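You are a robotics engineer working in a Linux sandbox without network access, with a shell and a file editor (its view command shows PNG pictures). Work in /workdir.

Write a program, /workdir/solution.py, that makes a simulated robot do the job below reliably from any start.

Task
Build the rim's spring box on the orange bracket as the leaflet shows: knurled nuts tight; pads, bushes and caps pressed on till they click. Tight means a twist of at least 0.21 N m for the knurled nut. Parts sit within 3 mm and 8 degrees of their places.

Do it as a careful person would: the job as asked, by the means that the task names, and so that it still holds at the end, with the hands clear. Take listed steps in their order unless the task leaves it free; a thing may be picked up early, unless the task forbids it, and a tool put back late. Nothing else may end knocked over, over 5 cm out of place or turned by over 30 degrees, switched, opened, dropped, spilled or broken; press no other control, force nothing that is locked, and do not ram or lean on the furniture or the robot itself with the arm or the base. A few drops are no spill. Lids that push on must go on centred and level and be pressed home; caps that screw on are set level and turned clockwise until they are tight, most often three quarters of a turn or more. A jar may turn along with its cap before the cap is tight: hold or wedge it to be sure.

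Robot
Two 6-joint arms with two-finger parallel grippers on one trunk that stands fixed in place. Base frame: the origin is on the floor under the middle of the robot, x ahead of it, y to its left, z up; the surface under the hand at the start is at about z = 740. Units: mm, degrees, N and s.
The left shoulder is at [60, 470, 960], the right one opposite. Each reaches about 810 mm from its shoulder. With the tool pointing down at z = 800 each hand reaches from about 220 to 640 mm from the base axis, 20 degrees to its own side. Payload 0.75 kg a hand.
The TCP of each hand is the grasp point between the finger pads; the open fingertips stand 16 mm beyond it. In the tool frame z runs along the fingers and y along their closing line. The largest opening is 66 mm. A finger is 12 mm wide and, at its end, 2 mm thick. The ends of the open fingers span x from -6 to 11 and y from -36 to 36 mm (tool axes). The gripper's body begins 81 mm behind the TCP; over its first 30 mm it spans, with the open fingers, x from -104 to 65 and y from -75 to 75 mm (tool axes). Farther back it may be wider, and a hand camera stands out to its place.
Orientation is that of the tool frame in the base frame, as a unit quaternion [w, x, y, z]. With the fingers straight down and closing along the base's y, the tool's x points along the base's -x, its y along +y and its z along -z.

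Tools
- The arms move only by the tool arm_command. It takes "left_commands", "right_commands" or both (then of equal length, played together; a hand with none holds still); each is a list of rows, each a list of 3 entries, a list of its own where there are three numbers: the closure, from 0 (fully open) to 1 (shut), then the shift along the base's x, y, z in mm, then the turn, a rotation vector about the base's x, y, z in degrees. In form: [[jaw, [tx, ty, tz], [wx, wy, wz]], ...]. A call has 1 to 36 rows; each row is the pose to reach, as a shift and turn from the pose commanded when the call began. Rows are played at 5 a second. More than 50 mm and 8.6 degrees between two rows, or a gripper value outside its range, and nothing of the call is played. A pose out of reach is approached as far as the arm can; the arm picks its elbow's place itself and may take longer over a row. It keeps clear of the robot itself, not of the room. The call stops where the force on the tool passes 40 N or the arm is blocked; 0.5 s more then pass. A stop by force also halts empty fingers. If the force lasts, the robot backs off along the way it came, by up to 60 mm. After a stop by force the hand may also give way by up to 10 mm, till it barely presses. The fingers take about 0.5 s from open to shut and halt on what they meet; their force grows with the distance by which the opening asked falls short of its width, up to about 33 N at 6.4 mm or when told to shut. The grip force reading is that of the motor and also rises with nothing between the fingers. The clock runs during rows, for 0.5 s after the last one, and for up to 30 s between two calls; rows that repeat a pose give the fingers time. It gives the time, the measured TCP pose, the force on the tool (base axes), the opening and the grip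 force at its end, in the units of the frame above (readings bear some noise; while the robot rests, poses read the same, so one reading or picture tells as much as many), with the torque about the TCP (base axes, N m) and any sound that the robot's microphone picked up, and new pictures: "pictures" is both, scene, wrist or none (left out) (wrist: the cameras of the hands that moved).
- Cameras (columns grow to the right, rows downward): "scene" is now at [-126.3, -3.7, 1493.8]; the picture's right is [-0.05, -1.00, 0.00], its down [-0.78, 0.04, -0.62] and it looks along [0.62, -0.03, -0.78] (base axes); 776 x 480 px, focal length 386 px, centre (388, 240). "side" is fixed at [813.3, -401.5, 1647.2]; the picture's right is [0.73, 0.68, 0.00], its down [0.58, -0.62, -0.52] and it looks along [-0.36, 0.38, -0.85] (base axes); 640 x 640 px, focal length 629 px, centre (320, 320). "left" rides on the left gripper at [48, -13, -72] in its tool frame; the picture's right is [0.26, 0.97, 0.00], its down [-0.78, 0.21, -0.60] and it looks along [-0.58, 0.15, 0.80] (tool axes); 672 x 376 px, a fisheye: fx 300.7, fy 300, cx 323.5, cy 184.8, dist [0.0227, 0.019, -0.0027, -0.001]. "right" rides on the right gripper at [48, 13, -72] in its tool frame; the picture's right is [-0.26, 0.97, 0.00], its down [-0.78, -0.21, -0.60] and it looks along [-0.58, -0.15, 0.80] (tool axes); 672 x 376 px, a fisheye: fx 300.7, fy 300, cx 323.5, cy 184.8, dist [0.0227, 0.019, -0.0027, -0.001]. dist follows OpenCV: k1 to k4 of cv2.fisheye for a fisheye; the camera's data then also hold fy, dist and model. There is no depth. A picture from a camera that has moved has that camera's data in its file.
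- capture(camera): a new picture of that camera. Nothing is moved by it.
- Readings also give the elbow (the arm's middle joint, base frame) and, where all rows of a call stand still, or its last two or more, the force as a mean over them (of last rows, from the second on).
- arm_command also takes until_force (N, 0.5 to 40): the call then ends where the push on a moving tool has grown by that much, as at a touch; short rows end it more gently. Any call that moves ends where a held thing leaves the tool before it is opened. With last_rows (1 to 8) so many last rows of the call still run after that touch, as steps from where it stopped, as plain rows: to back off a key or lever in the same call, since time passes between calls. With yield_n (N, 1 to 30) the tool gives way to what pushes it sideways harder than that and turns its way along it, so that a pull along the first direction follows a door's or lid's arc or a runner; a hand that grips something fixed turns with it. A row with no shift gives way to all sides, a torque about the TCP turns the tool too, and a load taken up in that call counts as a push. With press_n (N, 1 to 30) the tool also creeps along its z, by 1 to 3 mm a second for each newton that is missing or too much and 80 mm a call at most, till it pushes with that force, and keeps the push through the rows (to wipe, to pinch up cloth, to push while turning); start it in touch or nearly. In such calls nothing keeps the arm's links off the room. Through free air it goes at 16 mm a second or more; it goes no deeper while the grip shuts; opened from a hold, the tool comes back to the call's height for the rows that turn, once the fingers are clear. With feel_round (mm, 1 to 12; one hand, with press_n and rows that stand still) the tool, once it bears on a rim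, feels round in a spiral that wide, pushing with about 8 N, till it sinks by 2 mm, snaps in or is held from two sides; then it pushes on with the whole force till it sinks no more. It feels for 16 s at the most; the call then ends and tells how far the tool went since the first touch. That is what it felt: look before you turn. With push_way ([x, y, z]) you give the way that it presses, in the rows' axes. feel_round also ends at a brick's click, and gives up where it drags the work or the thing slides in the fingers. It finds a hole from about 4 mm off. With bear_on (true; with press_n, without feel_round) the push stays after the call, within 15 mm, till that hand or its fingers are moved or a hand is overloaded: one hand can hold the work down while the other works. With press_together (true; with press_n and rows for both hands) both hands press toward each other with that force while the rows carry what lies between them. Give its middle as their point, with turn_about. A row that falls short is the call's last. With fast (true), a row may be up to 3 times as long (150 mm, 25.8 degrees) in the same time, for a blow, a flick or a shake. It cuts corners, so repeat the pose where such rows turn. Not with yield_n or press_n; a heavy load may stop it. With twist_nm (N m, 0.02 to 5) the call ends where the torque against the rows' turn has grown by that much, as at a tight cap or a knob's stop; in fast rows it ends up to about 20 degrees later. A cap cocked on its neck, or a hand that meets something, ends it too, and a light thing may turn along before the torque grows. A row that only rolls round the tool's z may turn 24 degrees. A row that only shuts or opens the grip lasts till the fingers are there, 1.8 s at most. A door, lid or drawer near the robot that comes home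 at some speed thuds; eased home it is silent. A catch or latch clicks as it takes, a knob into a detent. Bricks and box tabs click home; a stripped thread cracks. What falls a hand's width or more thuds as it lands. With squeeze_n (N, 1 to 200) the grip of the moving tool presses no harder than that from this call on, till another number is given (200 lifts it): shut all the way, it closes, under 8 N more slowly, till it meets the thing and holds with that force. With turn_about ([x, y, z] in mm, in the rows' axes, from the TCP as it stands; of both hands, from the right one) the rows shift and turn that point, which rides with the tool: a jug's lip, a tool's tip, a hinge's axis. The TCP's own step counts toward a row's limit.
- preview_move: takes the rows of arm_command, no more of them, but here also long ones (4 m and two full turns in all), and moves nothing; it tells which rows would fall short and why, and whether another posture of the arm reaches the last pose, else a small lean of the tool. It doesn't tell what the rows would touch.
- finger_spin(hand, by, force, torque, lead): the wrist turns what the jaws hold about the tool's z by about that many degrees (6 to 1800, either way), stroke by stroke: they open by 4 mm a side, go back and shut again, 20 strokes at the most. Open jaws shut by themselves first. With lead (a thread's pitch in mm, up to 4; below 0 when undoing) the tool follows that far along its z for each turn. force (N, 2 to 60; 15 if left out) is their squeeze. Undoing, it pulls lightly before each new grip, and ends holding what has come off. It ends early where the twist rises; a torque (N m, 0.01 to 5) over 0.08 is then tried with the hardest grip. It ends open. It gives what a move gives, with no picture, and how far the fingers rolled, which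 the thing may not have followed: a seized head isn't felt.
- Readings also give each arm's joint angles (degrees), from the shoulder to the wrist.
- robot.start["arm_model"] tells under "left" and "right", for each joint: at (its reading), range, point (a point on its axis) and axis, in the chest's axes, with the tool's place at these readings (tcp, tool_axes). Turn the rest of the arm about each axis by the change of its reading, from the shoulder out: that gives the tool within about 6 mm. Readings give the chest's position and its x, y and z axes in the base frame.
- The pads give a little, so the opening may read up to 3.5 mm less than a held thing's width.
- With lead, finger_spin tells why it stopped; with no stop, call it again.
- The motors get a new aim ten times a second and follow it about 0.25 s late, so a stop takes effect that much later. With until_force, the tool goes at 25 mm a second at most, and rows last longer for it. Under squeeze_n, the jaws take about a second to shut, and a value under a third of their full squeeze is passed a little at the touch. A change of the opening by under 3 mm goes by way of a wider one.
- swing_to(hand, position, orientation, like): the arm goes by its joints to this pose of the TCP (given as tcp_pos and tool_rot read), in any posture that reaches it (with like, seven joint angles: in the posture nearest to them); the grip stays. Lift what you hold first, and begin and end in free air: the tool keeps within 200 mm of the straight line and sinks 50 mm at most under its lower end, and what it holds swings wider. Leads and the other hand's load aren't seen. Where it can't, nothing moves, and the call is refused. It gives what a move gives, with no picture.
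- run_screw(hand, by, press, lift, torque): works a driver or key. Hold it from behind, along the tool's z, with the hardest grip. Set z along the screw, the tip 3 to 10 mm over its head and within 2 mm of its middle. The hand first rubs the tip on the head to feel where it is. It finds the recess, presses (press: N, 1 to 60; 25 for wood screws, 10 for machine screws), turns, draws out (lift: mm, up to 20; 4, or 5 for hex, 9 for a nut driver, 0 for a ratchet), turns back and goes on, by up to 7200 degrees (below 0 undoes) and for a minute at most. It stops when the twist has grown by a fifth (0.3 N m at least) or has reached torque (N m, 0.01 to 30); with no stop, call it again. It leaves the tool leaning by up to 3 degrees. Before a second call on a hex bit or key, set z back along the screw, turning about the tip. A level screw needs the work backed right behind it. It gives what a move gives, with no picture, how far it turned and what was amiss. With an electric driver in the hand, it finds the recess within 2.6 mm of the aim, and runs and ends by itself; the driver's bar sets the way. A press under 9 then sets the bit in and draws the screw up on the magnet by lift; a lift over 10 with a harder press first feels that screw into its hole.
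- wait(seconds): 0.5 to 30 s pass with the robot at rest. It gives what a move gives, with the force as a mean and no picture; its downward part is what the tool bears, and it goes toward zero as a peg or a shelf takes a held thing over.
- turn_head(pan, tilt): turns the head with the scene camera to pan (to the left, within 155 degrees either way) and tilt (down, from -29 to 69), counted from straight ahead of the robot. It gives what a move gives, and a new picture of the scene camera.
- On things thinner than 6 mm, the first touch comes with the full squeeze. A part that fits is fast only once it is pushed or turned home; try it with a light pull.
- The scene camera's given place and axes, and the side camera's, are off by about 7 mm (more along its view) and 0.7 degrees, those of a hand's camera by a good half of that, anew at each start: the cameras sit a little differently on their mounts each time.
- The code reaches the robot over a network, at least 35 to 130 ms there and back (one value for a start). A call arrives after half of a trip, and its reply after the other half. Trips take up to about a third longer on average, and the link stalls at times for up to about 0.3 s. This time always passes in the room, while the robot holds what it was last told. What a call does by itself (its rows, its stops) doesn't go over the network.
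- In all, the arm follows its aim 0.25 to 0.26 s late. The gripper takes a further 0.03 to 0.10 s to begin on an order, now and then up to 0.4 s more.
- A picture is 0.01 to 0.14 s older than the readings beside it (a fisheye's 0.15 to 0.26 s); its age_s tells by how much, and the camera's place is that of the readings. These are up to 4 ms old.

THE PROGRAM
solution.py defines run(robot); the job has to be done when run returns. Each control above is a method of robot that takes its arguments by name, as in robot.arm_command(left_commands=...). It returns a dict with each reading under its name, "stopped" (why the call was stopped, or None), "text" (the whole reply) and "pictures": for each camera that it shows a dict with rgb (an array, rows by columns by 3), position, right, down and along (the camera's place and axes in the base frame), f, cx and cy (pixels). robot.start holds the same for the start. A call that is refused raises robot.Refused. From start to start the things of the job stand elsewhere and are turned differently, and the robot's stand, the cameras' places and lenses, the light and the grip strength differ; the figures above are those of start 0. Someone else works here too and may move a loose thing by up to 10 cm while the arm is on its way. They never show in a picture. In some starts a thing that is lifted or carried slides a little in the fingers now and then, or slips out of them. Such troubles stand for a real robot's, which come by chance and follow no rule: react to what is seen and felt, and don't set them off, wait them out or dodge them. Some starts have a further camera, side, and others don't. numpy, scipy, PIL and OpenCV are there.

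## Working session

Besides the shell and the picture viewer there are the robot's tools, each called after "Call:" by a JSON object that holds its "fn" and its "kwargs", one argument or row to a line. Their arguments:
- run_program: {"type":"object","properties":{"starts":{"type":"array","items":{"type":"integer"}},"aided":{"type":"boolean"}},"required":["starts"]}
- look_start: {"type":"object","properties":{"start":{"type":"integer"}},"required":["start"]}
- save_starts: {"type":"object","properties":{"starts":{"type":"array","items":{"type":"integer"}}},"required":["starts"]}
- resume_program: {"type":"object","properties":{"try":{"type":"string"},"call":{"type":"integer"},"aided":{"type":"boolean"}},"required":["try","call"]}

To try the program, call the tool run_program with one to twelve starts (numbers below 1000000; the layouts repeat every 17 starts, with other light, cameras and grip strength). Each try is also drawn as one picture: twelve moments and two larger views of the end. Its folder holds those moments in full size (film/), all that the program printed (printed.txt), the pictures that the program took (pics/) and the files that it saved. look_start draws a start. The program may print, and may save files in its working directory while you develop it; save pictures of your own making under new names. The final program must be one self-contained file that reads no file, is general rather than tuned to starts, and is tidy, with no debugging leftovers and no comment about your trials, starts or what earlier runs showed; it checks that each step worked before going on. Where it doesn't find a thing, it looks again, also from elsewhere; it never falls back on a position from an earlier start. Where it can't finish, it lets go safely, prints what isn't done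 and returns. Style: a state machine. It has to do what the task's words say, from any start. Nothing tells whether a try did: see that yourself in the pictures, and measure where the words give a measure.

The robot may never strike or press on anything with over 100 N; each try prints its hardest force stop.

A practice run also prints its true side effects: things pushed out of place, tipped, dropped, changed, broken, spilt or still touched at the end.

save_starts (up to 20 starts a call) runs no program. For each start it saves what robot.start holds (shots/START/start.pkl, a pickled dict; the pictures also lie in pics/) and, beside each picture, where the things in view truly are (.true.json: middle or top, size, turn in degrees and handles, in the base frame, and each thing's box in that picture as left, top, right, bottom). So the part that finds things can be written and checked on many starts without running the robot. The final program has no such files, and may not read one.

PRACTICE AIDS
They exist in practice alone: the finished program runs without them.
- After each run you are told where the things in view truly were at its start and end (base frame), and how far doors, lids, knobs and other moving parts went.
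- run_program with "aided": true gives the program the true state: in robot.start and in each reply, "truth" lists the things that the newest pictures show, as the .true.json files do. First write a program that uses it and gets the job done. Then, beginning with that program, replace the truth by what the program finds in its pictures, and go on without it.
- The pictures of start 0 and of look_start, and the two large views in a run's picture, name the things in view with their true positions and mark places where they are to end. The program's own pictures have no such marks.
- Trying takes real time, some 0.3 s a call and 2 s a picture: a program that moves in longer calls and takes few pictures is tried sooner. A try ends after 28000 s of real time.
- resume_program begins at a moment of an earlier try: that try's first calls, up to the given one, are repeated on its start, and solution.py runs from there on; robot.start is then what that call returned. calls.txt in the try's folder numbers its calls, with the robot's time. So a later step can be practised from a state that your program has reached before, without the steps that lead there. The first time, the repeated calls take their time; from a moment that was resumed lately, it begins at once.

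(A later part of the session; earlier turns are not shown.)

Call:
{"fn": "run_program", "kwargs": {
  "starts": [102,111,114,117,118,104,105,112,108,110,116,107]
}}

```text
start 102: the program ran to its end; ended at 1764 s after 970 calls; force stops 0; side effects: none; picture: runs/048_start102/film.png
truly, at the start (base frame, mm): rim bracket middle [587.0, 13.0, 794.0], turned -82.0 degrees; rocker plate middle [647.0, 245.0, 754.0], turned -95.0 degrees; hinge pin middle [671.0, -267.0, 770.0], turned 0.0 degrees; spring cup middle [471.0, 290.0, 757.0], turned -117.0 degrees; coil spring middle [574.0, -196.0, 774.0], turned -99.0 degrees; spring keeper middle [559.0, -295.0, 758.0], turned -99.0 degrees; keeper washer middle [521.0, -188.0, 761.0], turned -99.0 degrees; spring cup middle [448.0, 245.0, 757.0], turned -117.0 degrees; coil spring middle [566.0, -246.0, 774.0], turned -29.0 degrees; spring keeper middle [551.0, -344.0, 758.0], turned -99.0 degrees; keeper washer middle [514.0, -238.0, 761.0], turned -99.0 degrees; pin cap middle [670.0, -147.0, 770.0], turned 0.0 degrees; bump pad middle [447.0, 358.0, 760.0], turned -117.0 degrees; mounting bush middle [402.0, 269.0, 759.0], turned -117.0 degrees; knurled nut middle [506.0, -287.0, 758.0], turned -99.0 degrees; thread cap middle [463.0, -230.0, 759.0], turned -99.0 degrees
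truly, at the end (base frame, mm): rim bracket middle [307.0, -20.0, 794.0], turned -96.0 degrees; rocker plate middle [312.0, -20.0, 775.0], turned -96.0 degrees; hinge pin middle [258.0, -14.0, 771.0], turned -6.0 degrees; spring cup middle [326.0, -51.0, 770.0], turned -147.0 degrees; coil spring middle [332.0, 6.0, 790.0], turned -85.0 degrees; spring keeper middle [332.0, 6.0, 814.0], turned -70.0 degrees; keeper washer middle [332.0, 6.0, 822.0], turned -141.0 degrees; spring cup middle [332.0, 6.0, 770.0], turned -17.0 degrees; coil spring middle [326.0, -50.0, 790.0], turned -3.0 degrees; spring keeper middle [326.0, -50.0, 814.0], turned -68.0 degrees; keeper washer middle [327.0, -50.0, 822.0], turned -136.0 degrees; pin cap middle [264.0, 51.0, 771.0], turned -6.0 degrees; bump pad middle [362.0, -56.0, 753.0], turned 72.0 degrees; mounting bush middle [345.0, -98.0, 748.0], turned -129.0 degrees; knurled nut middle [332.0, 5.0, 829.0], turned -134.0 degrees; thread cap middle [332.0, 5.0, 846.0], turned -74.0 degrees

start 111: the program ran to its end; ended at 1980 s after 1102 calls; force stops 0; side effects: none; picture: runs/048_start111/film.png
truly, at the start (base frame, mm): rim bracket middle [550.0, 27.0, 794.0], turned -92.0 degrees; rocker plate middle [668.0, 248.0, 754.0], turned -99.0 degrees; hinge pin middle [667.0, -246.0, 770.0], turned -10.0 degrees; spring cup middle [485.0, 297.0, 757.0], turned -91.0 degrees; coil spring middle [574.0, -157.0, 774.0], turned -93.0 degrees; spring keeper middle [568.0, -257.0, 758.0], turned -93.0 degrees; keeper washer middle [521.0, -154.0, 761.0], turned -93.0 degrees; spring cup middle [484.0, 247.0, 757.0], turned -91.0 degrees; coil spring middle [571.0, -207.0, 774.0], turned -23.0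 degrees; spring keeper middle [565.0, -307.0, 758.0], turned -93.0 degrees; keeper washer middle [518.0, -204.0, 761.0], turned -93.0 degrees; pin cap middle [689.0, -128.0, 770.0], turned -10.0 degrees; bump pad middle [434.0, 348.0, 760.0], turned -91.0 degrees; mounting bush middle [432.0, 248.0, 759.0], turned -91.0 degrees; knurled nut middle [515.0, -254.0, 758.0], turned -93.0 degrees; thread cap middle [466.0, -201.0, 759.0], turned -93.0 degrees
truly, at the end (base frame, mm): rim bracket middle [293.0, -6.0, 794.0], turned -94.0 degrees; rocker plate middle [298.0, -5.0, 775.0], turned -95.0 degrees; hinge pin middle [243.0, -1.0, 771.0], turned -4.0 degrees; spring cup middle [312.0, -36.0, 770.0], turned -121.0 degrees; coil spring middle [316.0, 21.0, 790.0], turned -76.0 degrees; spring keeper middle [317.0, 21.0, 814.0], turned -60.0 degrees; keeper washer middle [317.0, 20.0, 822.0], turned -121.0 degrees; spring cup middle [316.0, 21.0, 770.0], turned -15.0 degrees; coil spring middle [312.0, -36.0, 790.0], turned 5.0 degrees; spring keeper middle [313.0, -35.0, 814.0], turned -54.0 degrees; keeper washer middle [313.0, -35.0, 822.0], turned -121.0 degrees; pin cap middle [248.0, 63.0, 771.0], turned -4.0 degrees; bump pad middle [349.0, -40.0, 753.0], turned 109.0 degrees; mounting bush middle [333.0, -83.0, 748.0], turned -113.0 degrees; knurled nut middle [317.0, 21.0, 829.0], turned -115.0 degrees; thread cap middle [317.0, 21.0, 846.0], turned -72.0 degrees

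start 114: the program ran to its end; ended at 2043 s after 1120 calls; force stops 0; side effects: none; picture: runs/048_start114/film.png
truly, at the start (base frame, mm): rim bracket middle [533.0, 8.0, 794.0], turned -94.0 degrees; rocker plate middle [649.0, 204.0, 754.0], turned -98.0 degrees; hinge pin middle [696.0, -285.0, 770.0], turned -3.0 degrees; spring cup middle [510.0, 272.0, 757.0], turned -92.0 degrees; coil spring middle [514.0, -142.0, 774.0], turned -85.0 degrees; spring keeper middle [524.0, -242.0, 758.0], turned -85.0 degrees; keeper washer middle [461.0, -147.0, 761.0], turned -85.0 degrees; spring cup middle [508.0, 222.0, 757.0], turned -92.0 degrees; coil spring middle [519.0, -192.0, 774.0], turned -15.0 degrees; spring keeper middle [528.0, -292.0, 758.0], turned -85.0 degrees; keeper washer middle [466.0, -197.0, 761.0], turned -85.0 degrees; pin cap middle [702.0, -166.0, 770.0], turned -3.0 degrees; bump pad middle [459.0, 324.0, 760.0], turned -92.0 degrees; mounting bush middle [456.0, 224.0, 759.0], turned -92.0 degrees; knurled nut middle [471.0, -247.0, 758.0], turned -85.0 degrees; thread cap middle [414.0, -202.0, 759.0], turned -85.0 degrees
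truly, at the end (base frame, mm): rim bracket middle [299.0, -11.0, 794.0], turned -94.0 degrees; rocker plate middle [304.0, -11.0, 775.0], turned -94.0 degrees; hinge pin middle [249.0, -6.0, 771.0], turned -3.0 degrees; spring cup middle [319.0, -40.0, 770.0], turned -112.0 degrees; coil spring middle [322.0, 17.0, 790.0], turned -78.0 degrees; spring keeper middle [323.0, 16.0, 814.0], turned -57.0 degrees; keeper washer middle [322.0, 16.0, 822.0], turned -120.0 degrees; spring cup middle [322.0, 16.0, 770.0], turned -17.0 degrees; coil spring middle [318.0, -40.0, 790.0], turned 7.0 degrees; spring keeper middle [319.0, -40.0, 814.0], turned -75.0 degrees; keeper washer middle [319.0, -40.0, 822.0], turned 8.0 degrees; pin cap middle [253.0, 59.0, 771.0], turned -3.0 degrees; bump pad middle [355.0, -45.0, 753.0], turned 116.0 degrees; mounting bush middle [339.0, -88.0, 748.0], turned -113.0 degrees; knurled nut middle [323.0, 15.0, 829.0], turned -98.0 degrees; thread cap middle [323.0, 15.0, 846.0], turned -66.0 degrees

start 117: the program ran to its end; ended at 1758 s after 996 calls; force stops 0; side effects: none; picture: runs/048_start117/film.png
truly, at the start (base frame, mm): rim bracket middle [576.0, 31.0, 794.0], turned -82.0 degrees; rocker plate middle [670.0, 260.0, 754.0], turned -81.0 degrees; hinge pin middle [674.0, -270.0, 770.0], turned 16.0 degrees; spring cup middle [472.0, 282.0, 757.0], turned -117.0 degrees; coil spring middle [495.0, -143.0, 774.0], turned -90.0 degrees; spring keeper middle [495.0, -243.0, 758.0], turned -90.0 degrees; keeper washer middle [442.0, -143.0, 761.0], turned -90.0 degrees; spring cup middle [449.0, 238.0, 757.0], turned -117.0 degrees; coil spring middle [495.0, -193.0, 774.0], turned -20.0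 degrees; spring keeper middle [496.0, -293.0, 758.0], turned -90.0 degrees; keeper washer middle [442.0, -193.0, 761.0], turned -90.0 degrees; pin cap middle [641.0, -155.0, 770.0], turned 16.0 degrees; bump pad middle [449.0, 351.0, 760.0], turned -117.0 degrees; mounting bush middle [403.0, 262.0, 759.0], turned -117.0 degrees; knurled nut middle [442.0, -243.0, 758.0], turned -90.0 degrees; thread cap middle [390.0, -194.0, 759.0], turned -90.0 degrees
truly, at the end (base frame, mm): rim bracket middle [309.0, -25.0, 794.0], turned -92.0 degrees; rocker plate middle [314.0, -25.0, 775.0], turned -93.0 degrees; hinge pin middle [259.0, -21.0, 771.0], turned -2.0 degrees; spring cup middle [330.0, -54.0, 770.0], turned -135.0 degrees; coil spring middle [332.0, 2.0, 790.0], turned -81.0 degrees; spring keeper middle [332.0, 2.0, 814.0], turned -64.0 degrees; keeper washer middle [332.0, 3.0, 822.0], turned -132.0 degrees; spring cup middle [332.0, 2.0, 770.0], turned -17.0 degrees; coil spring middle [330.0, -55.0, 790.0], turned 4.0 degrees; spring keeper middle [330.0, -54.0, 814.0], turned -56.0 degrees; keeper washer middle [330.0, -53.0, 822.0], turned -131.0 degrees; pin cap middle [262.0, 43.0, 771.0], turned -2.0 degrees; bump pad middle [366.0, -57.0, 753.0], turned 82.0 degrees; mounting bush middle [351.0, -101.0, 748.0], turned -133.0 degrees; knurled nut middle [332.0, 2.0, 829.0], turned -130.0 degrees; thread cap middle [332.0, 2.0, 846.0], turned -70.0 degrees

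start 118: the program ran to its end; ended at 1888 s after 1028 calls; force stops 0; side effects: none; picture: runs/048_start118/film.png
truly, at the start (base frame, mm): rim bracket middle [531.0, 18.0, 794.0], turned -89.0 degrees; rocker plate middle [664.0, 234.0, 754.0], turned -123.0 degrees; hinge pin middle [601.0, -301.0, 770.0], turned 6.0 degrees; spring cup middle [496.0, 279.0, 757.0], turned -74.0 degrees; coil spring middle [520.0, -194.0, 774.0], turned -100.0 degrees; spring keeper middle [501.0, -293.0, 758.0], turned -100.0 degrees; keeper washer middle [467.0, -185.0, 761.0], turned -100.0 degrees; spring cup middle [509.0, 231.0, 757.0], turned -74.0 degrees; coil spring middle [511.0, -244.0, 774.0], turned -30.0 degrees; spring keeper middle [492.0, -342.0, 758.0], turned -100.0 degrees; keeper washer middle [458.0, -234.0, 761.0], turned -100.0 degrees; pin cap middle [588.0, -182.0, 770.0], turned 6.0 degrees; bump pad middle [432.0, 313.0, 760.0], turned -74.0 degrees; mounting bush middle [459.0, 217.0, 759.0], turned -74.0 degrees; knurled nut middle [449.0, -283.0, 758.0], turned -100.0 degrees; thread cap middle [407.0, -225.0, 759.0], turned -100.0 degrees
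truly, at the end (base frame, mm): rim bracket middle [311.0, -22.0, 794.0], turned -93.0 degrees; rocker plate middle [316.0, -22.0, 775.0], turned -93.0 degrees; hinge pin middle [261.0, -18.0, 771.0], turned -3.0 degrees; spring cup middle [331.0, -50.0, 770.0], turned -95.0 degrees; coil spring middle [335.0, 4.0, 790.0], turned -78.0 degrees; spring keeper middle [335.0, 5.0, 814.0], turned -82.0 degrees; keeper washer middle [335.0, 6.0, 822.0], turned -128.0 degrees; spring cup middle [335.0, 5.0, 770.0], turned -17.0 degrees; coil spring middle [331.0, -51.0, 790.0], turned -8.0 degrees; spring keeper middle [332.0, -51.0, 814.0], turned -68.0 degrees; keeper washer middle [332.0, -50.0, 822.0], turned -129.0 degrees; pin cap middle [264.0, 47.0, 771.0], turned -3.0 degrees; bump pad middle [368.0, -55.0, 753.0], turned 135.0 degrees; mounting bush middle [353.0, -98.0, 748.0], turned -94.0 degrees; knurled nut middle [335.0, 5.0, 829.0], turned -106.0 degrees; thread cap middle [335.0, 5.0, 846.0], turned -74.0 degrees

start 104: the program ran to its end; ended at 2238 s after 1180 calls; force stops 0; side effects: none; picture: runs/048_start104/film.png
truly, at the start (base frame, mm): rim bracket middle [532.0, -4.0, 794.0], turned -78.0 degrees; rocker plate middle [666.0, 257.0, 754.0], turned -58.0 degrees; hinge pin middle [695.0, -197.0, 770.0], turned 12.0 degrees; spring cup middle [492.0, 307.0, 757.0], turned -86.0 degrees; coil spring middle [511.0, -158.0, 774.0], turned -89.0 degrees; spring keeper middle [514.0, -258.0, 758.0], turned -89.0 degrees; keeper washer middle [458.0, -160.0, 761.0], turned -89.0 degrees; spring cup middle [495.0, 257.0, 757.0], turned -86.0 degrees; coil spring middle [512.0, -208.0, 774.0], turned -19.0 degrees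; spring keeper middle [515.0, -308.0, 758.0], turned -89.0 degrees; keeper washer middle [459.0, -210.0, 761.0], turned -89.0 degrees; pin cap middle [671.0, -79.0, 770.0], turned 12.0 degrees; bump pad middle [437.0, 353.0, 760.0], turned -86.0 degrees; mounting bush middle [443.0, 253.0, 759.0], turned -86.0 degrees; knurled nut middle [461.0, -260.0, 758.0], turned -89.0 degrees; thread cap middle [408.0, -211.0, 759.0], turned -89.0 degrees
truly, at the end (base frame, mm): rim bracket middle [277.0, -26.0, 794.0], turned -97.0 degrees; rocker plate middle [282.0, -25.0, 775.0], turned -98.0 degrees; hinge pin middle [227.0, -17.0, 771.0], turned -7.0 degrees; spring cup middle [295.0, -55.0, 770.0], turned -116.0 degrees; coil spring middle [302.0, -1.0, 790.0], turned -76.0 degrees; spring keeper middle [302.0, 0.0, 814.0], turned -63.0 degrees; keeper washer middle [302.0, 0.0, 822.0], turned -130.0 degrees; spring cup middle [302.0, -1.0, 770.0], turned -18.0 degrees; coil spring middle [294.0, -56.0, 790.0], turned 3.0 degrees; spring keeper middle [294.0, -56.0, 814.0], turned -56.0 degrees; keeper washer middle [295.0, -56.0, 822.0], turned -129.0 degrees; pin cap middle [235.0, 47.0, 771.0], turned 173.0 degrees; bump pad middle [331.0, -63.0, 753.0], turned 113.0 degrees; mounting bush middle [312.0, -105.0, 748.0], turned -109.0 degrees; knurled nut middle [302.0, -1.0, 829.0], turned -127.0 degrees; thread cap middle [302.0, -1.0, 846.0], turned 155.0 degrees

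start 105: the program ran to its end; ended at 1803 s after 1007 calls; force stops 0; side effects: none; picture: runs/048_start105/film.png
truly, at the start (base frame, mm): rim bracket middle [578.0, 8.0, 794.0], turned -91.0 degrees; rocker plate middle [659.0, 203.0, 754.0], turned -107.0 degrees; hinge pin middle [609.0, -300.0, 770.0], turned 17.0 degrees; spring cup middle [470.0, 271.0, 757.0], turned -63.0 degrees; coil spring middle [427.0, -147.0, 774.0], turned -70.0 degrees; spring keeper middle [460.0, -241.0, 758.0], turned -70.0 degrees; keeper washer middle [377.0, -165.0, 761.0], turned -70.0 degrees; spring cup middle [492.0, 226.0, 757.0], turned -63.0 degrees; coil spring middle [444.0, -194.0, 774.0], turned 0.0 degrees; spring keeper middle [477.0, -288.0, 758.0], turned -70.0 degrees; keeper washer middle [394.0, -212.0, 761.0], turned -70.0 degrees; pin cap middle [573.0, -186.0, 770.0], turned 17.0 degrees; bump pad middle [401.0, 292.0, 760.0], turned -63.0 degrees; mounting bush middle [446.0, 203.0, 759.0], turned -63.0 degrees; knurled nut middle [411.0, -259.0, 758.0], turned -70.0 degrees; thread cap middle [345.0, -230.0, 759.0], turned -70.0 degrees
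truly, at the end (base frame, mm): rim bracket middle [294.0, -44.0, 794.0], turned -92.0 degrees; rocker plate middle [299.0, -45.0, 775.0], turned -91.0 degrees; hinge pin middle [244.0, -41.0, 771.0], turned -1.0 degrees; spring cup middle [315.0, -73.0, 770.0], turned -81.0 degrees; coil spring middle [317.0, -17.0, 790.0], turned -73.0 degrees; spring keeper middle [317.0, -17.0, 814.0], turned -44.0 degrees; keeper washer middle [316.0, -17.0, 822.0], turned -128.0 degrees; spring cup middle [317.0, -17.0, 770.0], turned -3.0 degrees; coil spring middle [315.0, -74.0, 790.0], turned 11.0 degrees; spring keeper middle [314.0, -73.0, 814.0], turned -50.0 degrees; keeper washer middle [315.0, -73.0, 822.0], turned -131.0 degrees; pin cap middle [246.0, 24.0, 771.0], turned -1.0 degrees; bump pad middle [351.0, -76.0, 753.0], turned 142.0 degrees; mounting bush middle [337.0, -120.0, 748.0], turned -80.0 degrees; knurled nut middle [317.0, -17.0, 829.0], turned -107.0 degrees; thread cap middle [317.0, -17.0, 846.0], turned -50.0 degrees

start 112: the program ran to its end; ended at 1846 s after 986 calls; force stops 0; side effects: none; picture: runs/048_start112/film.png
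truly, at the start (base frame, mm): rim bracket middle [619.0, 29.0, 794.0], turned -89.0 degrees; rocker plate middle [651.0, 238.0, 754.0], turned -99.0 degrees; hinge pin middle [628.0, -278.0, 770.0], turned 14.0 degrees; spring cup middle [483.0, 246.0, 757.0], turned -95.0 degrees; coil spring middle [482.0, -114.0, 774.0], turned -80.0 degrees; spring keeper middle [499.0, -213.0, 758.0], turned -80.0 degrees; keeper washer middle [430.0, -123.0, 761.0], turned -80.0 degrees; spring cup middle [479.0, 196.0, 757.0], turned -95.0 degrees; coil spring middle [490.0, -163.0, 774.0], turned -10.0 degrees; spring keeper middle [507.0, -262.0, 758.0], turned -80.0 degrees; keeper washer middle [438.0, -172.0, 761.0], turned -80.0 degrees; pin cap middle [600.0, -162.0, 770.0], turned 14.0 degrees; bump pad middle [435.0, 300.0, 760.0], turned -95.0 degrees; mounting bush middle [427.0, 201.0, 759.0], turned -95.0 degrees; knurled nut middle [447.0, -221.0, 758.0], turned -80.0 degrees; thread cap middle [387.0, -181.0, 759.0], turned -80.0 degrees
truly, at the end (base frame, mm): rim bracket middle [292.0, -16.0, 794.0], turned -96.0 degrees; rocker plate middle [297.0, -17.0, 775.0], turned -96.0 degrees; hinge pin middle [243.0, -9.0, 771.0], turned -6.0 degrees; spring cup middle [310.0, -46.0, 770.0], turned -125.0 degrees; coil spring middle [317.0, 10.0, 790.0], turned -75.0 degrees; spring keeper middle [317.0, 10.0, 814.0], turned -69.0 degrees; keeper washer middle [317.0, 10.0, 822.0], turned -111.0 degrees; spring cup middle [316.0, 9.0, 770.0], turned -17.0 degrees; coil spring middle [310.0, -46.0, 790.0], turned 8.0 degrees; spring keeper middle [311.0, -46.0, 814.0], turned -56.0 degrees; keeper washer middle [311.0, -46.0, 822.0], turned -130.0 degrees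; pin cap middle [249.0, 55.0, 771.0], turned -6.0 degrees; bump pad middle [347.0, -52.0, 753.0], turned 108.0 degrees; mounting bush middle [329.0, -94.0, 748.0], turned -114.0 degrees; knurled nut middle [317.0, 10.0, 829.0], turned -110.0 degrees; thread cap middle [317.0, 10.0, 846.0], turned -61.0 degrees

start 108: the program ran to its end; ended at 1785 s after 986 calls; force stops 0; side effects: none; picture: runs/048_start108/film.png
truly, at the start (base frame, mm): rim bracket middle [529.0, 14.0, 794.0], turned -88.0 degrees; rocker plate middle [666.0, 245.0, 754.0], turned -78.0 degrees; hinge pin middle [688.0, -220.0, 770.0], turned -1.0 degrees; spring cup middle [501.0, 324.0, 757.0], turned -99.0 degrees; coil spring middle [580.0, -182.0, 774.0], turned -96.0 degrees; spring keeper middle [571.0, -281.0, 758.0], turned -96.0 degrees; keeper washer middle [527.0, -177.0, 761.0], turned -96.0 degrees; spring cup middle [493.0, 274.0, 757.0], turned -99.0 degrees; coil spring middle [575.0, -232.0, 774.0], turned -26.0 degrees; spring keeper middle [566.0, -331.0, 758.0], turned -96.0 degrees; keeper washer middle [523.0, -226.0, 761.0], turned -96.0 degrees; pin cap middle [689.0, -100.0, 770.0], turned -1.0 degrees; bump pad middle [457.0, 381.0, 760.0], turned -99.0 degrees; mounting bush middle [442.0, 282.0, 759.0], turned -99.0 degrees; knurled nut middle [518.0, -276.0, 758.0], turned -96.0 degrees; thread cap middle [471.0, -221.0, 759.0], turned -96.0 degrees
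truly, at the end (base frame, mm): rim bracket middle [294.0, -32.0, 794.0], turned -97.0 degrees; rocker plate middle [299.0, -32.0, 775.0], turned -98.0 degrees; hinge pin middle [244.0, -24.0, 771.0], turned -7.0 degrees; spring cup middle [312.0, -62.0, 770.0], turned -119.0 degrees; coil spring middle [319.0, -7.0, 790.0], turned -81.0 degrees; spring keeper middle [320.0, -7.0, 814.0], turned -63.0 degrees; keeper washer middle [320.0, -7.0, 822.0], turned -132.0 degrees; spring cup middle [321.0, -7.0, 770.0], turned -20.0 degrees; coil spring middle [312.0, -62.0, 790.0], turned 1.0 degrees; spring keeper middle [312.0, -62.0, 814.0], turned -60.0 degrees; keeper washer middle [313.0, -62.0, 822.0], turned -136.0 degrees; pin cap middle [253.0, 40.0, 771.0], turned -7.0 degrees; bump pad middle [348.0, -69.0, 753.0], turned 88.0 degrees; mounting bush middle [330.0, -111.0, 748.0], turned -132.0 degrees; knurled nut middle [320.0, -7.0, 829.0], turned -114.0 degrees; thread cap middle [320.0, -7.0, 846.0], turned -72.0 degrees

start 110: the program ran to its end; ended at 2044 s after 1107 calls; force stops 0; side effects: none; picture: runs/048_start110/film.png
truly, at the start (base frame, mm): rim bracket middle [533.0, 28.0, 794.0], turned -81.0 degrees; rocker plate middle [666.0, 206.0, 754.0], turned -83.0 degrees; hinge pin middle [690.0, -240.0, 770.0], turned 9.0 degrees; spring cup middle [516.0, 289.0, 757.0], turned -107.0 degrees; coil spring middle [578.0, -148.0, 774.0], turned -90.0 degrees; spring keeper middle [577.0, -248.0, 758.0], turned -90.0 degrees; keeper washer middle [525.0, -148.0, 761.0], turned -90.0 degrees; spring cup middle [501.0, 242.0, 757.0], turned -107.0 degrees; coil spring middle [578.0, -198.0, 774.0], turned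 -20.0 degrees; spring keeper middle [577.0, -298.0, 758.0], turned -90.0 degrees; keeper washer middle [525.0, -198.0, 761.0], turned -90.0 degrees; pin cap middle [671.0, -121.0, 770.0], turned 9.0 degrees; bump pad middle [480.0, 352.0, 760.0], turned -107.0 degrees; mounting bush middle [452.0, 256.0, 759.0], turned -107.0 degrees; knurled nut middle [524.0, -248.0, 758.0], turned -90.0 degrees; thread cap middle [473.0, -198.0, 759.0], turned -90.0 degrees
truly, at the end (base frame, mm): rim bracket middle [319.0, -14.0, 794.0], turned -98.0 degrees; rocker plate middle [324.0, -14.0, 775.0], turned -99.0 degrees; hinge pin middle [269.0, -5.0, 771.0], turned -9.0 degrees; spring cup middle [336.0, -44.0, 770.0], turned -137.0 degrees; coil spring middle [344.0, 12.0, 790.0], turned -92.0 degrees; spring keeper middle [344.0, 11.0, 814.0], turned -62.0 degrees; keeper washer middle [344.0, 11.0, 822.0], turned -140.0 degrees; spring cup middle [344.0, 11.0, 770.0], turned -14.0 degrees; coil spring middle [336.0, -44.0, 791.0], turned -7.0 degrees; spring keeper middle [336.0, -44.0, 815.0], turned -60.0 degrees; keeper washer middle [336.0, -45.0, 822.0], turned -140.0 degrees; pin cap middle [278.0, 59.0, 771.0], turned -9.0 degrees; bump pad middle [372.0, -52.0, 753.0], turned 81.0 degrees; mounting bush middle [352.0, -94.0, 748.0], turned -132.0 degrees; knurled nut middle [344.0, 10.0, 829.0], turned -117.0 degrees; thread cap middle [473.0, -198.0, 759.0], turned -90.0 degrees
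Not done, since the nut is not where it was: nut, thread cap, thread cap

start 116: the program ran to its end; ended at 1842 s after 1008 calls; force stops 0; side effects: none; picture: runs/048_start116/film.png
truly, at the start (base frame, mm): rim bracket middle [566.0, 16.0, 794.0], turned -78.0 degrees; rocker plate middle [663.0, 244.0, 754.0], turned -107.0 degrees; hinge pin middle [677.0, -278.0, 770.0], turned 9.0 degrees; spring cup middle [500.0, 311.0, 757.0], turned -91.0 degrees; coil spring middle [504.0, -176.0, 774.0], turned -90.0 degrees; spring keeper middle [505.0, -276.0, 758.0], turned -90.0 degrees; keeper washer middle [451.0, -176.0, 761.0], turned -90.0 degrees; spring cup middle [499.0, 261.0, 757.0], turned -91.0 degrees; coil spring middle [504.0, -226.0, 774.0], turned -20.0 degrees; spring keeper middle [505.0, -326.0, 758.0], turned -90.0 degrees; keeper washer middle [451.0, -226.0, 761.0], turned -90.0 degrees; pin cap middle [659.0, -160.0, 770.0], turned 9.0 degrees; bump pad middle [449.0, 362.0, 760.0], turned -91.0 degrees; mounting bush middle [447.0, 262.0, 759.0], turned -91.0 degrees; knurled nut middle [452.0, -276.0, 758.0], turned -90.0 degrees; thread cap middle [399.0, -226.0, 759.0], turned -90.0 degrees
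truly, at the end (base frame, mm): rim bracket middle [301.0, -20.0, 794.0], turned -91.0 degrees; rocker plate middle [307.0, -21.0, 775.0], turned -91.0 degrees; hinge pin middle [252.0, -17.0, 771.0], turned -1.0 degrees; spring cup middle [323.0, -49.0, 770.0], turned -116.0 degrees; coil spring middle [324.0, 7.0, 790.0], turned -75.0 degrees; spring keeper middle [323.0, 7.0, 814.0], turned -55.0 degrees; keeper washer middle [324.0, 8.0, 822.0], turned -123.0 degrees; spring cup middle [324.0, 7.0, 770.0], turned -13.0 degrees; coil spring middle [323.0, -49.0, 790.0], turned 3.0 degrees; spring keeper middle [323.0, -49.0, 814.0], turned -54.0 degrees; keeper washer middle [323.0, -48.0, 822.0], turned -130.0 degrees; pin cap middle [253.0, 47.0, 771.0], turned -1.0 degrees; bump pad middle [359.0, -51.0, 753.0], turned 107.0 degrees; mounting bush middle [345.0, -95.0, 748.0], turned -117.0 degrees; knurled nut middle [324.0, 8.0, 829.0], turned -104.0 degrees; thread cap middle [324.0, 8.0, 846.0], turned -67.0 degrees

start 107: the program ran to its end; ended at 1861 s after 999 calls; force stops 0; side effects: none; picture: runs/048_start107/film.png
truly, at the start (base frame, mm): rim bracket middle [567.0, 8.0, 794.0], turned -95.0 degrees; rocker plate middle [653.0, 211.0, 754.0], turned -95.0 degrees; hinge pin middle [699.0, -232.0, 770.0], turned 3.0 degrees; spring cup middle [504.0, 279.0, 757.0], turned -106.0 degrees; coil spring middle [589.0, -201.0, 774.0], turned -110.0 degrees; spring keeper middle [554.0, -295.0, 758.0], turned -110.0 degrees; keeper washer middle [540.0, -182.0, 761.0], turned -110.0 degrees; spring cup middle [491.0, 231.0, 757.0], turned -106.0 degrees; coil spring middle [572.0, -248.0, 774.0], turned -40.0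 degrees; spring keeper middle [537.0, -341.0, 758.0], turned -110.0 degrees; keeper washer middle [522.0, -229.0, 761.0], turned -110.0 degrees; pin cap middle [692.0, -112.0, 770.0], turned 3.0 degrees; bump pad middle [468.0, 341.0, 760.0], turned -106.0 degrees; mounting bush middle [441.0, 245.0, 759.0], turned -106.0 degrees; knurled nut middle [505.0, -276.0, 758.0], turned -110.0 degrees; thread cap middle [473.0, -211.0, 759.0], turned -110.0 degrees
truly, at the end (base frame, mm): rim bracket middle [284.0, -24.0, 794.0], turned -98.0 degrees; rocker plate middle [288.0, -24.0, 775.0], turned -99.0 degrees; hinge pin middle [234.0, -15.0, 771.0], turned -8.0 degrees; spring cup middle [301.0, -55.0, 770.0], turned -161.0 degrees; coil spring middle [309.0, 0.0, 790.0], turned -82.0 degrees; spring keeper middle [309.0, 1.0, 814.0], turned -83.0 degrees; keeper washer middle [309.0, 1.0, 822.0], turned -125.0 degrees; spring cup middle [309.0, 0.0, 770.0], turned -106.0 degrees; coil spring middle [300.0, -55.0, 790.0], turned -18.0 degrees; spring keeper middle [301.0, -55.0, 814.0], turned -79.0 degrees; keeper washer middle [301.0, -55.0, 822.0], turned -131.0 degrees; pin cap middle [243.0, 49.0, 771.0], turned -8.0 degrees; bump pad middle [337.0, -62.0, 753.0], turned 88.0 degrees; mounting bush middle [318.0, -104.0, 748.0], turned -134.0 degrees; knurled nut middle [310.0, 0.0, 829.0], turned -118.0 degrees; thread cap middle [309.0, 0.0, 846.0], turned -75.0 degrees
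```

```bash
cd /workdir; N=12 ./S 048; grep -h TORQUE runs/048_*/log.txt | sed 's/^\[[^]]*\] TORQUE//; s/TRUE.*//' | awk '{print $NF}' | tr '\n' ' '; echo; grep -c "pop" runs/048_*/log.txt | tr '\n' ' '; for d in runs/048_*; do echo -n "$(grep -c 'heard: snap' $d/log.txt) "; done
```

```text
048_start102 steps=19 #554 CHECK DOUBTS keeper 2.4890947430951087|
048_start104 steps=19 #953 the thread cap is not where it was|#1005 the left hand has come down on something|
048_start105 steps=19 #811 the right arm was stopped in row 9 (right hand): the held thing left the tool|
048_start107 steps=19 #212 the rocker is not where it was|#390 the left tray is not where it was|#511 CHECK DOUBTS spring 6.317831797948429|
048_start108 steps=19 #510 CHECK DOUBTS spring 5.725810706188582|
048_start110 steps=16 #355 the pin is not on its seat|#543 CHECK DOUBTS spring 3.243788420341957|#697 CHECK DOUBTS keeper 9.551678361547687|#942 the right arm was stopped in row 11 (right hand): the held thing left the tool|#958 the nut is not where it was|#1000 the nut is not where it was|#1014 the nut is not where it was|#1028 the nut is not where it was|#1042 the nut is not where it was|#1056 the nut is not where it was|#1072 the nut is not where it was|#1086 the nut is not where it was|
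048_start111 steps=19 #288 the right arm does not reach|#296 the right arm does not reach|#320 the bracket is not where it was|#345 the right arm does not reach|#647 CHECK DOUBTS keeper 2.5691070821389417|
048_start112 steps=19 
048_start114 steps=19 #475 CHECK DOUBTS spring 6.034272188995686|#491 CHECK DOUBTS spring 6.626403784984603|#501 CHECK DOUBTS spring 5.982963295363135|#550 CHECK DOUBTS spring 6.975833519495183|#694 the washer is not on its seat|#749 the bracket is not where it was|
048_start116 steps=19 #104 the bush is not where it was|
048_start117 steps=19 #480 CHECK DOUBTS spring 3.965921217143375|#527 CHECK DOUBTS spring 6.29222660711369|#540 CHECK DOUBTS spring 6.91227375206654|
048_start118 steps=19 #54 the bush is not where it was|#536 CHECK DOUBTS spring 4.848355110793051|#834 the right arm was stopped in row 9 (right hand): the held thing left the tool|
0.333 0.332 0.363 0.366 0.33 0.344 0.337 0.336 0.215 0.335 0.322 0.342 0.358 0.342 0.274 0.264 0.28 0.29 0.337 0.363 0.339 0.334 0.335 0.344 
runs/048_start102/log.txt:0 runs/048_start104/log.txt:0 runs/048_start105/log.txt:0 runs/048_start107/log.txt:0 runs/048_start108/log.txt:0 runs/048_start110/log.txt:0 runs/048_start111/log.txt:0 runs/048_start112/log.txt:0 runs/048_start114/log.txt:0 runs/048_start116/log.txt:0 runs/048_start117/log.txt:0 runs/048_start118/log.txt:0 7 7 7 7 7 5 7 7 7 7 7 7 
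```

```bash
cd /workdir; W=190 ./L 048_start110 "CKPT 16 " "  part |play|settle|line up| off " | cut -c1-190 | head -120
```

```text
907 CKPT 16 call 907
907 ==== SURVEY nut
911 survey bracket [299.4 -36.2] -1.2 0.55 0.74
911 survey right tray [513.6 -223.7] -0.7 0.82 0.96
911 survey left tray [475.5 270.9] -16.8 0.9 0.93
911 survey rack [673.1 -238.] 8.1 0.8 0.98
911 ==== NEXT nut
911 CKPT 16 call 911
911 ==== BRING nut
911 drag right [0. 0. 0.]
913 sight bracket [-15.6 11.8 1.3 0.7 -0.2 7.3] share 0.9 323 v395_bracket
915 sight bracket [1.1 -1.3 0.1 -0.3 0.2 0.2] share 0.76 279 v396_bracket
918 gap 3.8
919 sight bracket [-0.3 -0.4 -0.1 0.1 -0. 0.2] share 0.88 154 v397_bracket
921 sight bracket [-0.8 0.9 0.8 0. 0. 0.6] share 0.86 143 v398_bracket
921 lag [304.8 -17.] [2.1 3.1 0.1 0. 0. -3.2] sag [0.1 0.1 -0.2 0.3 -0.2 1.2]
923 sight bracket [0.1 0.4 1.1 -0.1 -0.1 0.1] share 0.86 148 v399_bracket
923 lag [311.1 -5.4] [1.5 2.7 0.2 0. 0. 1.] sag [0. 0. -0.1 0.2 -0.7 1.]
925 sight bracket [-0. -0.1 0.4 0.1 -0. -0.1] share 0.86 147 v400_bracket
925 lag [311.1 -5.4] [0.9 1.1 -0.3 0. 0. 1.] sag [-0. 0.1 -0.2 0.1 -0.7 0.5]
928 ==== SURVEY nut
931 survey bracket [310.7 -15.4] -8.5 0.56 0.78
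931 survey right tray [513.5 -223.7] -0.6 0.82 0.97
931 survey left tray [475.5 270.9] -16.8 0.91 0.93
931 survey rack [673. -237.8] 8.0 0.79 0.97
931 ==== NEXT nut
931 CKPT 16 call 931
931 ==== FETCH nut
933 sight right tray [1.1 -7.4 -0.9 -1.3 0.6 7.3] share 0.91 263 v402_right_tray
933 hold nut tool [0. 0. 18.] 1.0
935 sight right tray [-0. -2.7 -0.1 -0.1 0.1 -0.] share 0.94 222 v403_right_tray
935 part [-0.1 0.3 -0. -0. 0. 0.] share 0.91 cover 0.87 100 v404_part
937 sight right tray [-0.1 -0. 0. 0.1 0. 0.1] share 0.91 211 v405_right_tray
937 part [-0.1 0.1 -0. 0. 0. 0.] share 0.87 cover 0.8 96 v406_part
939 gap 26.2 33.7
940 sight right tray [-0.4 -0.1 -0.2 0.1 0.1 0.1] share 0.94 91 v407_right_tray
940 part [-0.7 0.1 0.2 -0. 0.1 0.] share 0.84 cover 0.68 81 v408_part
940 in hand nut [-0.7 0.1 0.2 -0. 0.1 0.] 0.84
941 ==== FIT nut
941 place [0. -0.1 66.] 0.0
942 SAID stopped in row 11 (right hand): the held thing left the tool; the commanded pose is now the measured one
942 TROUBLE the right arm was stopped in row 11 (right hand): the held thing left the tool; the commanded pose is now the measured one
942 ==== RECOVER nut
942 CKPT trouble942 call 942
947 ==== SEARCH nut
949 sight bracket [0.1 3.5 -0.2 1.3 -0.5 6.9] share 0.8 459 v410_bracket
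949 part [0.3 -0.2 -19.4 0.1 0.1 -0.] share 0.43 cover 0.6 32 v411_part
949 INSPECT nut [0.3 -0.2 -8.7 0.1 0.1 -0.] 0.43 0.6 
952 survey bracket [310.7 -15.4] -8.5 0.56 0.78
952 survey right tray [513.5 -224.] -0.8 0.86 0.97
952 survey left tray [475.5 271.] -16.8 0.9 0.94
952 survey rack [673.1 -237.9] 8.1 0.8 0.98
952 HUNT nut [473.6 -218.7 0.] [(0.52, [560.0, -340.0, 0.0]), (0.37, [425.0, -190.0, 0.0]), (0.43, [450.0, -110.0, 0.0]), (0.38, [640.0, -90.0, 0.0])] v413_head
954 sight right tray [-3.8 -8. -1.2 -0.9 -0.2 7.] share 0.97 116 v414_right_tray
954 LOOK FOR nut [560. -340. 0.] 125 [(np.float64(1.2), 'table', [573.0, -361.0, 6.0], [0.0, 0.0, 1.0]), (np.float64(0.44), 'table', [629.0, -248.0, 14.0], [-0.7, 0.8, 0.0]), (np.float64(0.3
956 sight right tray [-3.9 0.6 0.2 0.3 -0.1 0.5] share 0.98 63 v416_right_tray
956 LOOK FOR nut [573.4 -360.9 6.1] 63.0 [(np.float64(1.2), 'table', [570.0, -361.0, 6.0], [-0.0, -0.0, 1.0]), (np.float64(0.31), 'table', [571.0, -371.0, 14.0], [0.1, 1.0, 0.0])] v417_hunt
956 ==== NEXT nut
956 CKPT 16 call 956
956 ==== FETCH nut
956 hold nut tool [-0. -0. 60.] 3.0
958 part [-3.9 15.3 0.1 0. 0. -0.] share 0.3 cover 1.0 32 v418_part
958 TROUBLE the nut is not where it was
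958 ==== RECOVER nut
958 CKPT trouble958 call 958
963 ==== SEARCH nut
966 survey bracket [310.7 -15.4] -8.5 0.56 0.78
966 survey right tray [513.4 -224.] -0.8 0.86 0.97
966 survey left tray [475.5 270.9] -16.8 0.9 0.93
966 survey rack [673.1 -237.9] 8.1 0.8 0.98
966 HUNT nut [570.1 -360.6 6.5] [(0.51, [560.0, -340.0, 0.0]), (0.37, [425.0, -190.0, 0.0]), (0.42, [450.0, -110.0, 0.0]), (0.38, [645.0, -90.0, 0.0])] v421_head
968 sight right tray [-1. -0.5 -0.5 -0.6 -0.3 7.] share 0.96 108 v422_right_tray
968 LOOK FOR nut [560. -340. 0.] 125 [(np.float64(0.64), 'table', [570.0, -354.0, 14.0], [-0.1, 1.0, -0.0]), (np.float64(0.29), 'table', [572.0, -372.0, 14.0], [-0.3, -0.9, -0.0]), (np.float
970 sight right tray [-3.9 -4. 1.1 0.2 1.2 0.8] share 0.96 258 v424_right_tray
970 LOOK FOR nut [569.9 -354. 13.8] 63.0 [(np.float64(0.55), 'table', [574.0, -370.0, 14.0], [-0.5, -0.9, -0.0]), (np.float64(0.3), 'table', [579.0, -351.0, 14.0], [-0.3, -1.0, -0.0])] v425_
972 sight right tray [24.1 20.3 0.4 0.1 -0.4 -0.1] share 0.96 390 v426_right_tray
972 LOOK FOR nut [425. -190. 0.] 125 [(np.float64(0.63), 'table', [586.0, -320.0, 14.0], [-1.0, -0.0, -0.0]), (np.float64(0.5), 'table', [392.0, -67.0, 14.0], [-0.1, 1.0, -0.0]), (np.float64
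974 sight right tray [-14.9 -17.9 -2.5 -0.2 0.3 -0.2] share 0.97 114 v428_right_tray
974 LOOK FOR nut [586.1 -319.9 13.6] 63.0 [(np.float64(0.35), 'table', [581.0, -328.0, 14.0], [-0.1, 1.0, -0.0])] v429_hunt
976 sight bracket [3.5 -2.4 1.4 0.8 0.7 7.] share 0.76 421 v430_bracket
976 LOOK FOR nut [392.5 -66.9 13.8] 63.0 [] v431_hunt
978 sight right tray [24.1 14.9 1.7 0.6 -0.6 -0.1] share 0.97 404 v432_right_tray
978 LOOK FOR nut [450. -110. 0.] 125 [(np.float64(0.75), 'table', [586.0, -320.0, 14.0], [-1.0, -0.3, -0.0]), (np.float64(0.69), 'table', [619.0, -125.0, 13.0], [-0.4, -0.9, 0.0]), (np.float
980 sight right tray [-26. -14.7 -1.5 0.1 -1. 0.1] share 1.0 85 v434_right_tray
980 LOOK FOR nut [586.3 -320.5 13.9] 63.0 [(np.float64(0.44), 'table', [573.0, -353.0, 14.0], [-0.1, 1.0, -0.0])] v435_hunt
982 sight rack [29.9 9.1 -0.6 -1.2 0.6 6.8] share 0.94 233 v436_rack
982 LOOK FOR nut [618.5 -125.5 13.1] 63.0 [] v437_hunt
984 sight rack [3.6 -5.1 2.9 -0.9 -0.2 -0.] share 0.96 271 v438_rack
984 LOOK FOR nut [645. -90. 0.] 125 [(np.float64(0.51), 'table', [714.0, 52.0, 13.0], [-0.9, 0.3, 0.0]), (np.float64(0.24), 'table', [689.0, 28.0, 15.0], [0.0, 1.0, -0.0]), (np.float64(0.16)
987 LOOK FOR nut [714.4 51.6 13.] 63.0 [] v440_hunt
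990 sight right tray [14. 26.9 -2.5 0.1 1.2 0.2] share 0.97 331 v441_right_tray
990 LOOK FOR nut [330. -220. 0.] 125 [(np.float64(0.76), 'bracket', [234.0, -46.0, 18.0], [-1.0, 0.3, -0.0]), (np.float64(0.48), 'table', [593.0, -220.0, 12.0], [-0.7, -0.7, -0.0]), (np.floa
992 sight bracket [5.1 15.1 -0.9 0.3 -0. 0.1] share 0.78 396 v443_bracket
992 LOOK FOR nut [233.7 -45.6 17.9] 63.0 [] v444_hunt
994 sight right tray [-2.5 0. -0.1 -0. 0. 0.] share 0.61 66 v445_right_tray
994 LOOK FOR nut [593.5 -219.7 12.4] 63.0 [] v446_hunt
996 sight right tray [1.8 -0. 0.2 -0. -0. -0.1] share 0.53 78 v447_right_tray
996 LOOK FOR nut [560. -220. 0.] 125 [(np.float64(0.71), 'table', [560.0, -375.0, 14.0], [-0.3, 1.0, 0.0]), (np.float64(0.54), 'table', [699.0, -30.0, 14.0], [-0.7, 0.7, 0.0]), (np.float64(0
998 sight right tray [-13.9 -27.1 -0.5 -0.4 0.7 -0.3] share 1.0 120 v449_right_tray
998 LOOK FOR nut [560.4 -375.4 13.6] 63.0 [(np.float64(1.23), 'table', [550.0, -378.0, 5.0], [0.0, -0.0, 1.0]), (np.float64(0.11), 'table', [548.0, -356.0, 14.0], [-1.0, -0.0, 0.0])] v450_hu
998 ==== NEXT nut
998 CKPT 16 call 998
998 ==== FETCH nut
998 hold nut tool [0. 0. 14.3] 1.0
1000 part [-5.7 20.7 -0.3 -0. -0. -0.] share 0.17 cover 0.99 18 v451_part
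1000 TROUBLE the nut is not where it was
1000 ==== RECOVER nut
1000 CKPT trouble1000 call 1000
1005 ==== SEARCH nut
1008 survey bracket [310.7 -15.4] -8.5 0.56 0.78
1008 survey right tray [513.5 -224.] -0.8 0.85 0.97
1008 survey left tray [475.5 270.9] -16.8 0.9 0.94
1008 survey rack [673.1 -237.9] 8.1 0.79 0.97
1008 HUNT nut [549.6 -377.7 5.5] [(0.51, [560.0, -340.0, 0.0]), (0.38, [425.0, -190.0, 0.0]), (0.42, [450.0, -110.0, 0.0]), (0.38, [410.0, 270.0, 0.0])] v454_head
1010 sight right tray [-24.4 -19. 0.2 -0.4 -0.3 7.2] share 1.0 149 v455_right_tray
1010 LOOK FOR nut [560. -340. 0.] 125 [(np.float64(1.1), 'table', [574.0, -360.0, 6.0], [0.0, 0.0, 1.0]), (np.float64(0.39), 'table', [593.0, -125.0, 13.0], [-0.7, 0.7, -0.0]), (np.float64(0
1012 sight right tray [-5. 3.2 0.2 0.2 -0.1 0.3] share 0.97 56 v457_right_tray
1012 LOOK FOR nut [573.6 -360.2 5.7] 63.0 [(np.float64(1.19), 'table', [569.0, -358.0, 6.0], [-0.0, -0.0, 1.0]), (np.float64(0.12), 'table', [574.0, -331.0, 14.0], [0.0, 1.0, 0.0])] v458_hun
1012 ==== NEXT nut
1012 CKPT 16 call 1012
```

```bash
cd /workdir; W=150 ./L 048_start110 . "NOTHING" | grep -E "survey|==== (BRING|FETCH|SEARCH)|drag|sight" | awk '/survey bracket/{print; n=0; next} /survey/{next} /====|drag/{print; n=0; next} {n++; if (n<=1) print}' | cut -c1-120 | head -110
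```

```text
6 survey bracket [523.9 26.3] 9.1 0.9 0.88
6 ==== BRING bush
6 drag left [0. 0. 0.]
8 sight bracket [5.7 -5.9 1.3 0.9 4. 3.3] share 0.83 275 v004_bracket
57 survey bracket [309.8 28.7] -1.9 0.71 0.84
57 ==== BRING bush
57 drag left [0. 0. 0.]
59 sight bracket [-9.7 4.9 1.9 3.3 3.7 1.1] share 0.75 290 v023_bracket
76 survey bracket [304.5 31.8] 0.2 0.7 0.85
76 ==== BRING bush
76 drag left [0. 0. 0.]
78 sight bracket [-3.7 11.1 -0.6 -1.1 -0.8 -0.5] share 0.89 340 v030_bracket
95 survey bracket [299.4 43.4] -0.8 0.68 0.86
95 ==== FETCH bush
97 sight left tray [2.3 -1. -0.7 -0.6 -0.8 -0.7] share 0.89 574 v037_left_tray
125 ==== FETCH bush
128 sight left tray [1.5 0.7 0.1 -0.1 -0.3 0.] share 0.95 464 v056_left_tray
163 ==== FETCH pad
165 sight left tray [0.9 0.9 0.4 0.1 -0.1 -0.1] share 0.94 421 v074_left_tray
196 ==== FETCH pad
198 sight left tray [0.6 0. 0.9 0.1 0.1 -0.2] share 0.96 337 v092_left_tray
229 survey bracket [299.4 43.5] -1.0 0.63 0.8
229 ==== BRING rocker
229 drag left [0. 0. 0.]
231 sight bracket [-3.7 -0.1 -2.1 0.3 0.8 0.1] share 0.9 356 v109_bracket
249 survey bracket [317.7 -10.4] 1.3 0.7 0.74
249 ==== FETCH rocker
251 sight bracket [8. 10.5 -0. -0.1 -1.4 7.] share 0.9 509 v116_bracket
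303 ==== FETCH pin
306 sight bracket [-2.5 12.5 2.7 0. 1.7 1.8] share 0.96 454 v138_bracket
360 ==== SEARCH pin
362 sight bracket [-6.2 5.8 -0.8 0.9 2.4 0.7] share 0.95 484 v165_bracket
383 ==== FETCH pin cap
386 sight rack [9.9 4.1 3.2 -0.7 0.3 -0.8] share 0.61 183 v177_rack
443 ==== FETCH cup
446 sight left tray [0.1 -7.2 -2.8 -2.4 -1. 0.3] share 0.96 333 v202_left_tray
471 ==== FETCH cup
473 sight left tray [0.7 -0.5 -0.2 -0. -0.4 0.1] share 0.97 227 v215_left_tray
505 ==== FETCH spring
508 sight right tray [2.2 -12.5 2.4 -1.2 -0. 7.] share 0.92 381 v231_right_tray
556 ==== FETCH spring
558 sight right tray [-8. -0.5 0.5 0.1 0.3 0.3] share 0.86 253 v256_right_tray
602 ==== FETCH keeper
604 sight right tray [-7.5 -0.7 1.8 -0. 0.9 -0.2] share 0.88 223 v280_right_tray
657 ==== FETCH keeper
659 sight right tray [-7.2 -1. -0.1 -0.3 0.1 -0.3] share 0.9 112 v305_right_tray
710 ==== FETCH washer
712 sight right tray [17.8 9.1 -1.9 0.7 0.3 0.] share 0.99 211 v326_right_tray
744 ==== FETCH washer
746 sight right tray [-6.8 -1.1 0.2 -0.4 0.2 -0.2] share 0.94 218 v348_right_tray
771 ==== FETCH nut
773 sight right tray [-7.3 -0.8 0.6 -0.1 0.1 -0.1] share 0.91 310 v364_right_tray
911 survey bracket [299.4 -36.2] -1.2 0.55 0.74
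911 ==== BRING nut
911 drag right [0. 0. 0.]
913 sight bracket [-15.6 11.8 1.3 0.7 -0.2 7.3] share 0.9 323 v395_bracket
931 survey bracket [310.7 -15.4] -8.5 0.56 0.78
931 ==== FETCH nut
933 sight right tray [1.1 -7.4 -0.9 -1.3 0.6 7.3] share 0.91 263 v402_right_tray
947 ==== SEARCH nut
949 sight bracket [0.1 3.5 -0.2 1.3 -0.5 6.9] share 0.8 459 v410_bracket
952 survey bracket [310.7 -15.4] -8.5 0.56 0.78
954 sight right tray [-3.8 -8. -1.2 -0.9 -0.2 7.] share 0.97 116 v414_right_tray
956 ==== FETCH nut
963 ==== SEARCH nut
966 survey bracket [310.7 -15.4] -8.5 0.56 0.78
968 sight right tray [-1. -0.5 -0.5 -0.6 -0.3 7.] share 0.96 108 v422_right_tray
998 ==== FETCH nut
1005 ==== SEARCH nut
1008 survey bracket [310.7 -15.4] -8.5 0.56 0.78
1010 sight right tray [-24.4 -19. 0.2 -0.4 -0.3 7.2] share 1.0 149 v455_right_tray
1012 ==== FETCH nut
1019 ==== SEARCH nut
1022 survey bracket [310.7 -15.4] -8.5 0.56 0.78
1024 sight right tray [-2.2 3.1 0.3 -0.3 -0.5 7.] share 0.99 105 v463_right_tray
1026 ==== FETCH nut
1033 ==== SEARCH nut
1036 survey bracket [310.7 -15.4] -8.5 0.56 0.78
1038 sight right tray [0.4 -0.6 -0.3 -0.4 -0.3 6.9] share 0.98 105 v471_right_tray
1040 ==== FETCH nut
1047 ==== SEARCH nut
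1050 survey bracket [310.7 -15.4] -8.5 0.56 0.78
1052 sight right tray [0. -0.5 0. -0.3 -0.2 6.8] share 0.96 111 v479_right_tray
1054 ==== FETCH nut
1061 ==== SEARCH nut
1064 survey bracket [310.7 -15.4] -8.5 0.56 0.78
1066 sight right tray [0.2 -1. 0.1 -0.4 -0.2 6.8] share 0.95 111 v487_right_tray
1070 ==== FETCH nut
1077 ==== SEARCH nut
1080 survey bracket [310.7 -15.4] -8.5 0.56 0.78
1082 sight right tray [0.9 -1.3 -0.9 -0.6 -0.2 7.1] share 0.95 110 v497_right_tray
1084 ==== FETCH nut
1091 ==== SEARCH nut
1094 survey bracket [310.7 -15.4] -8.5 0.56 0.78
1096 sight right tray [0.2 -0.6 0.1 -0.4 -0.2 7.] share 0.97 114 v505_right_tray
1098 ==== FETCH nut
```

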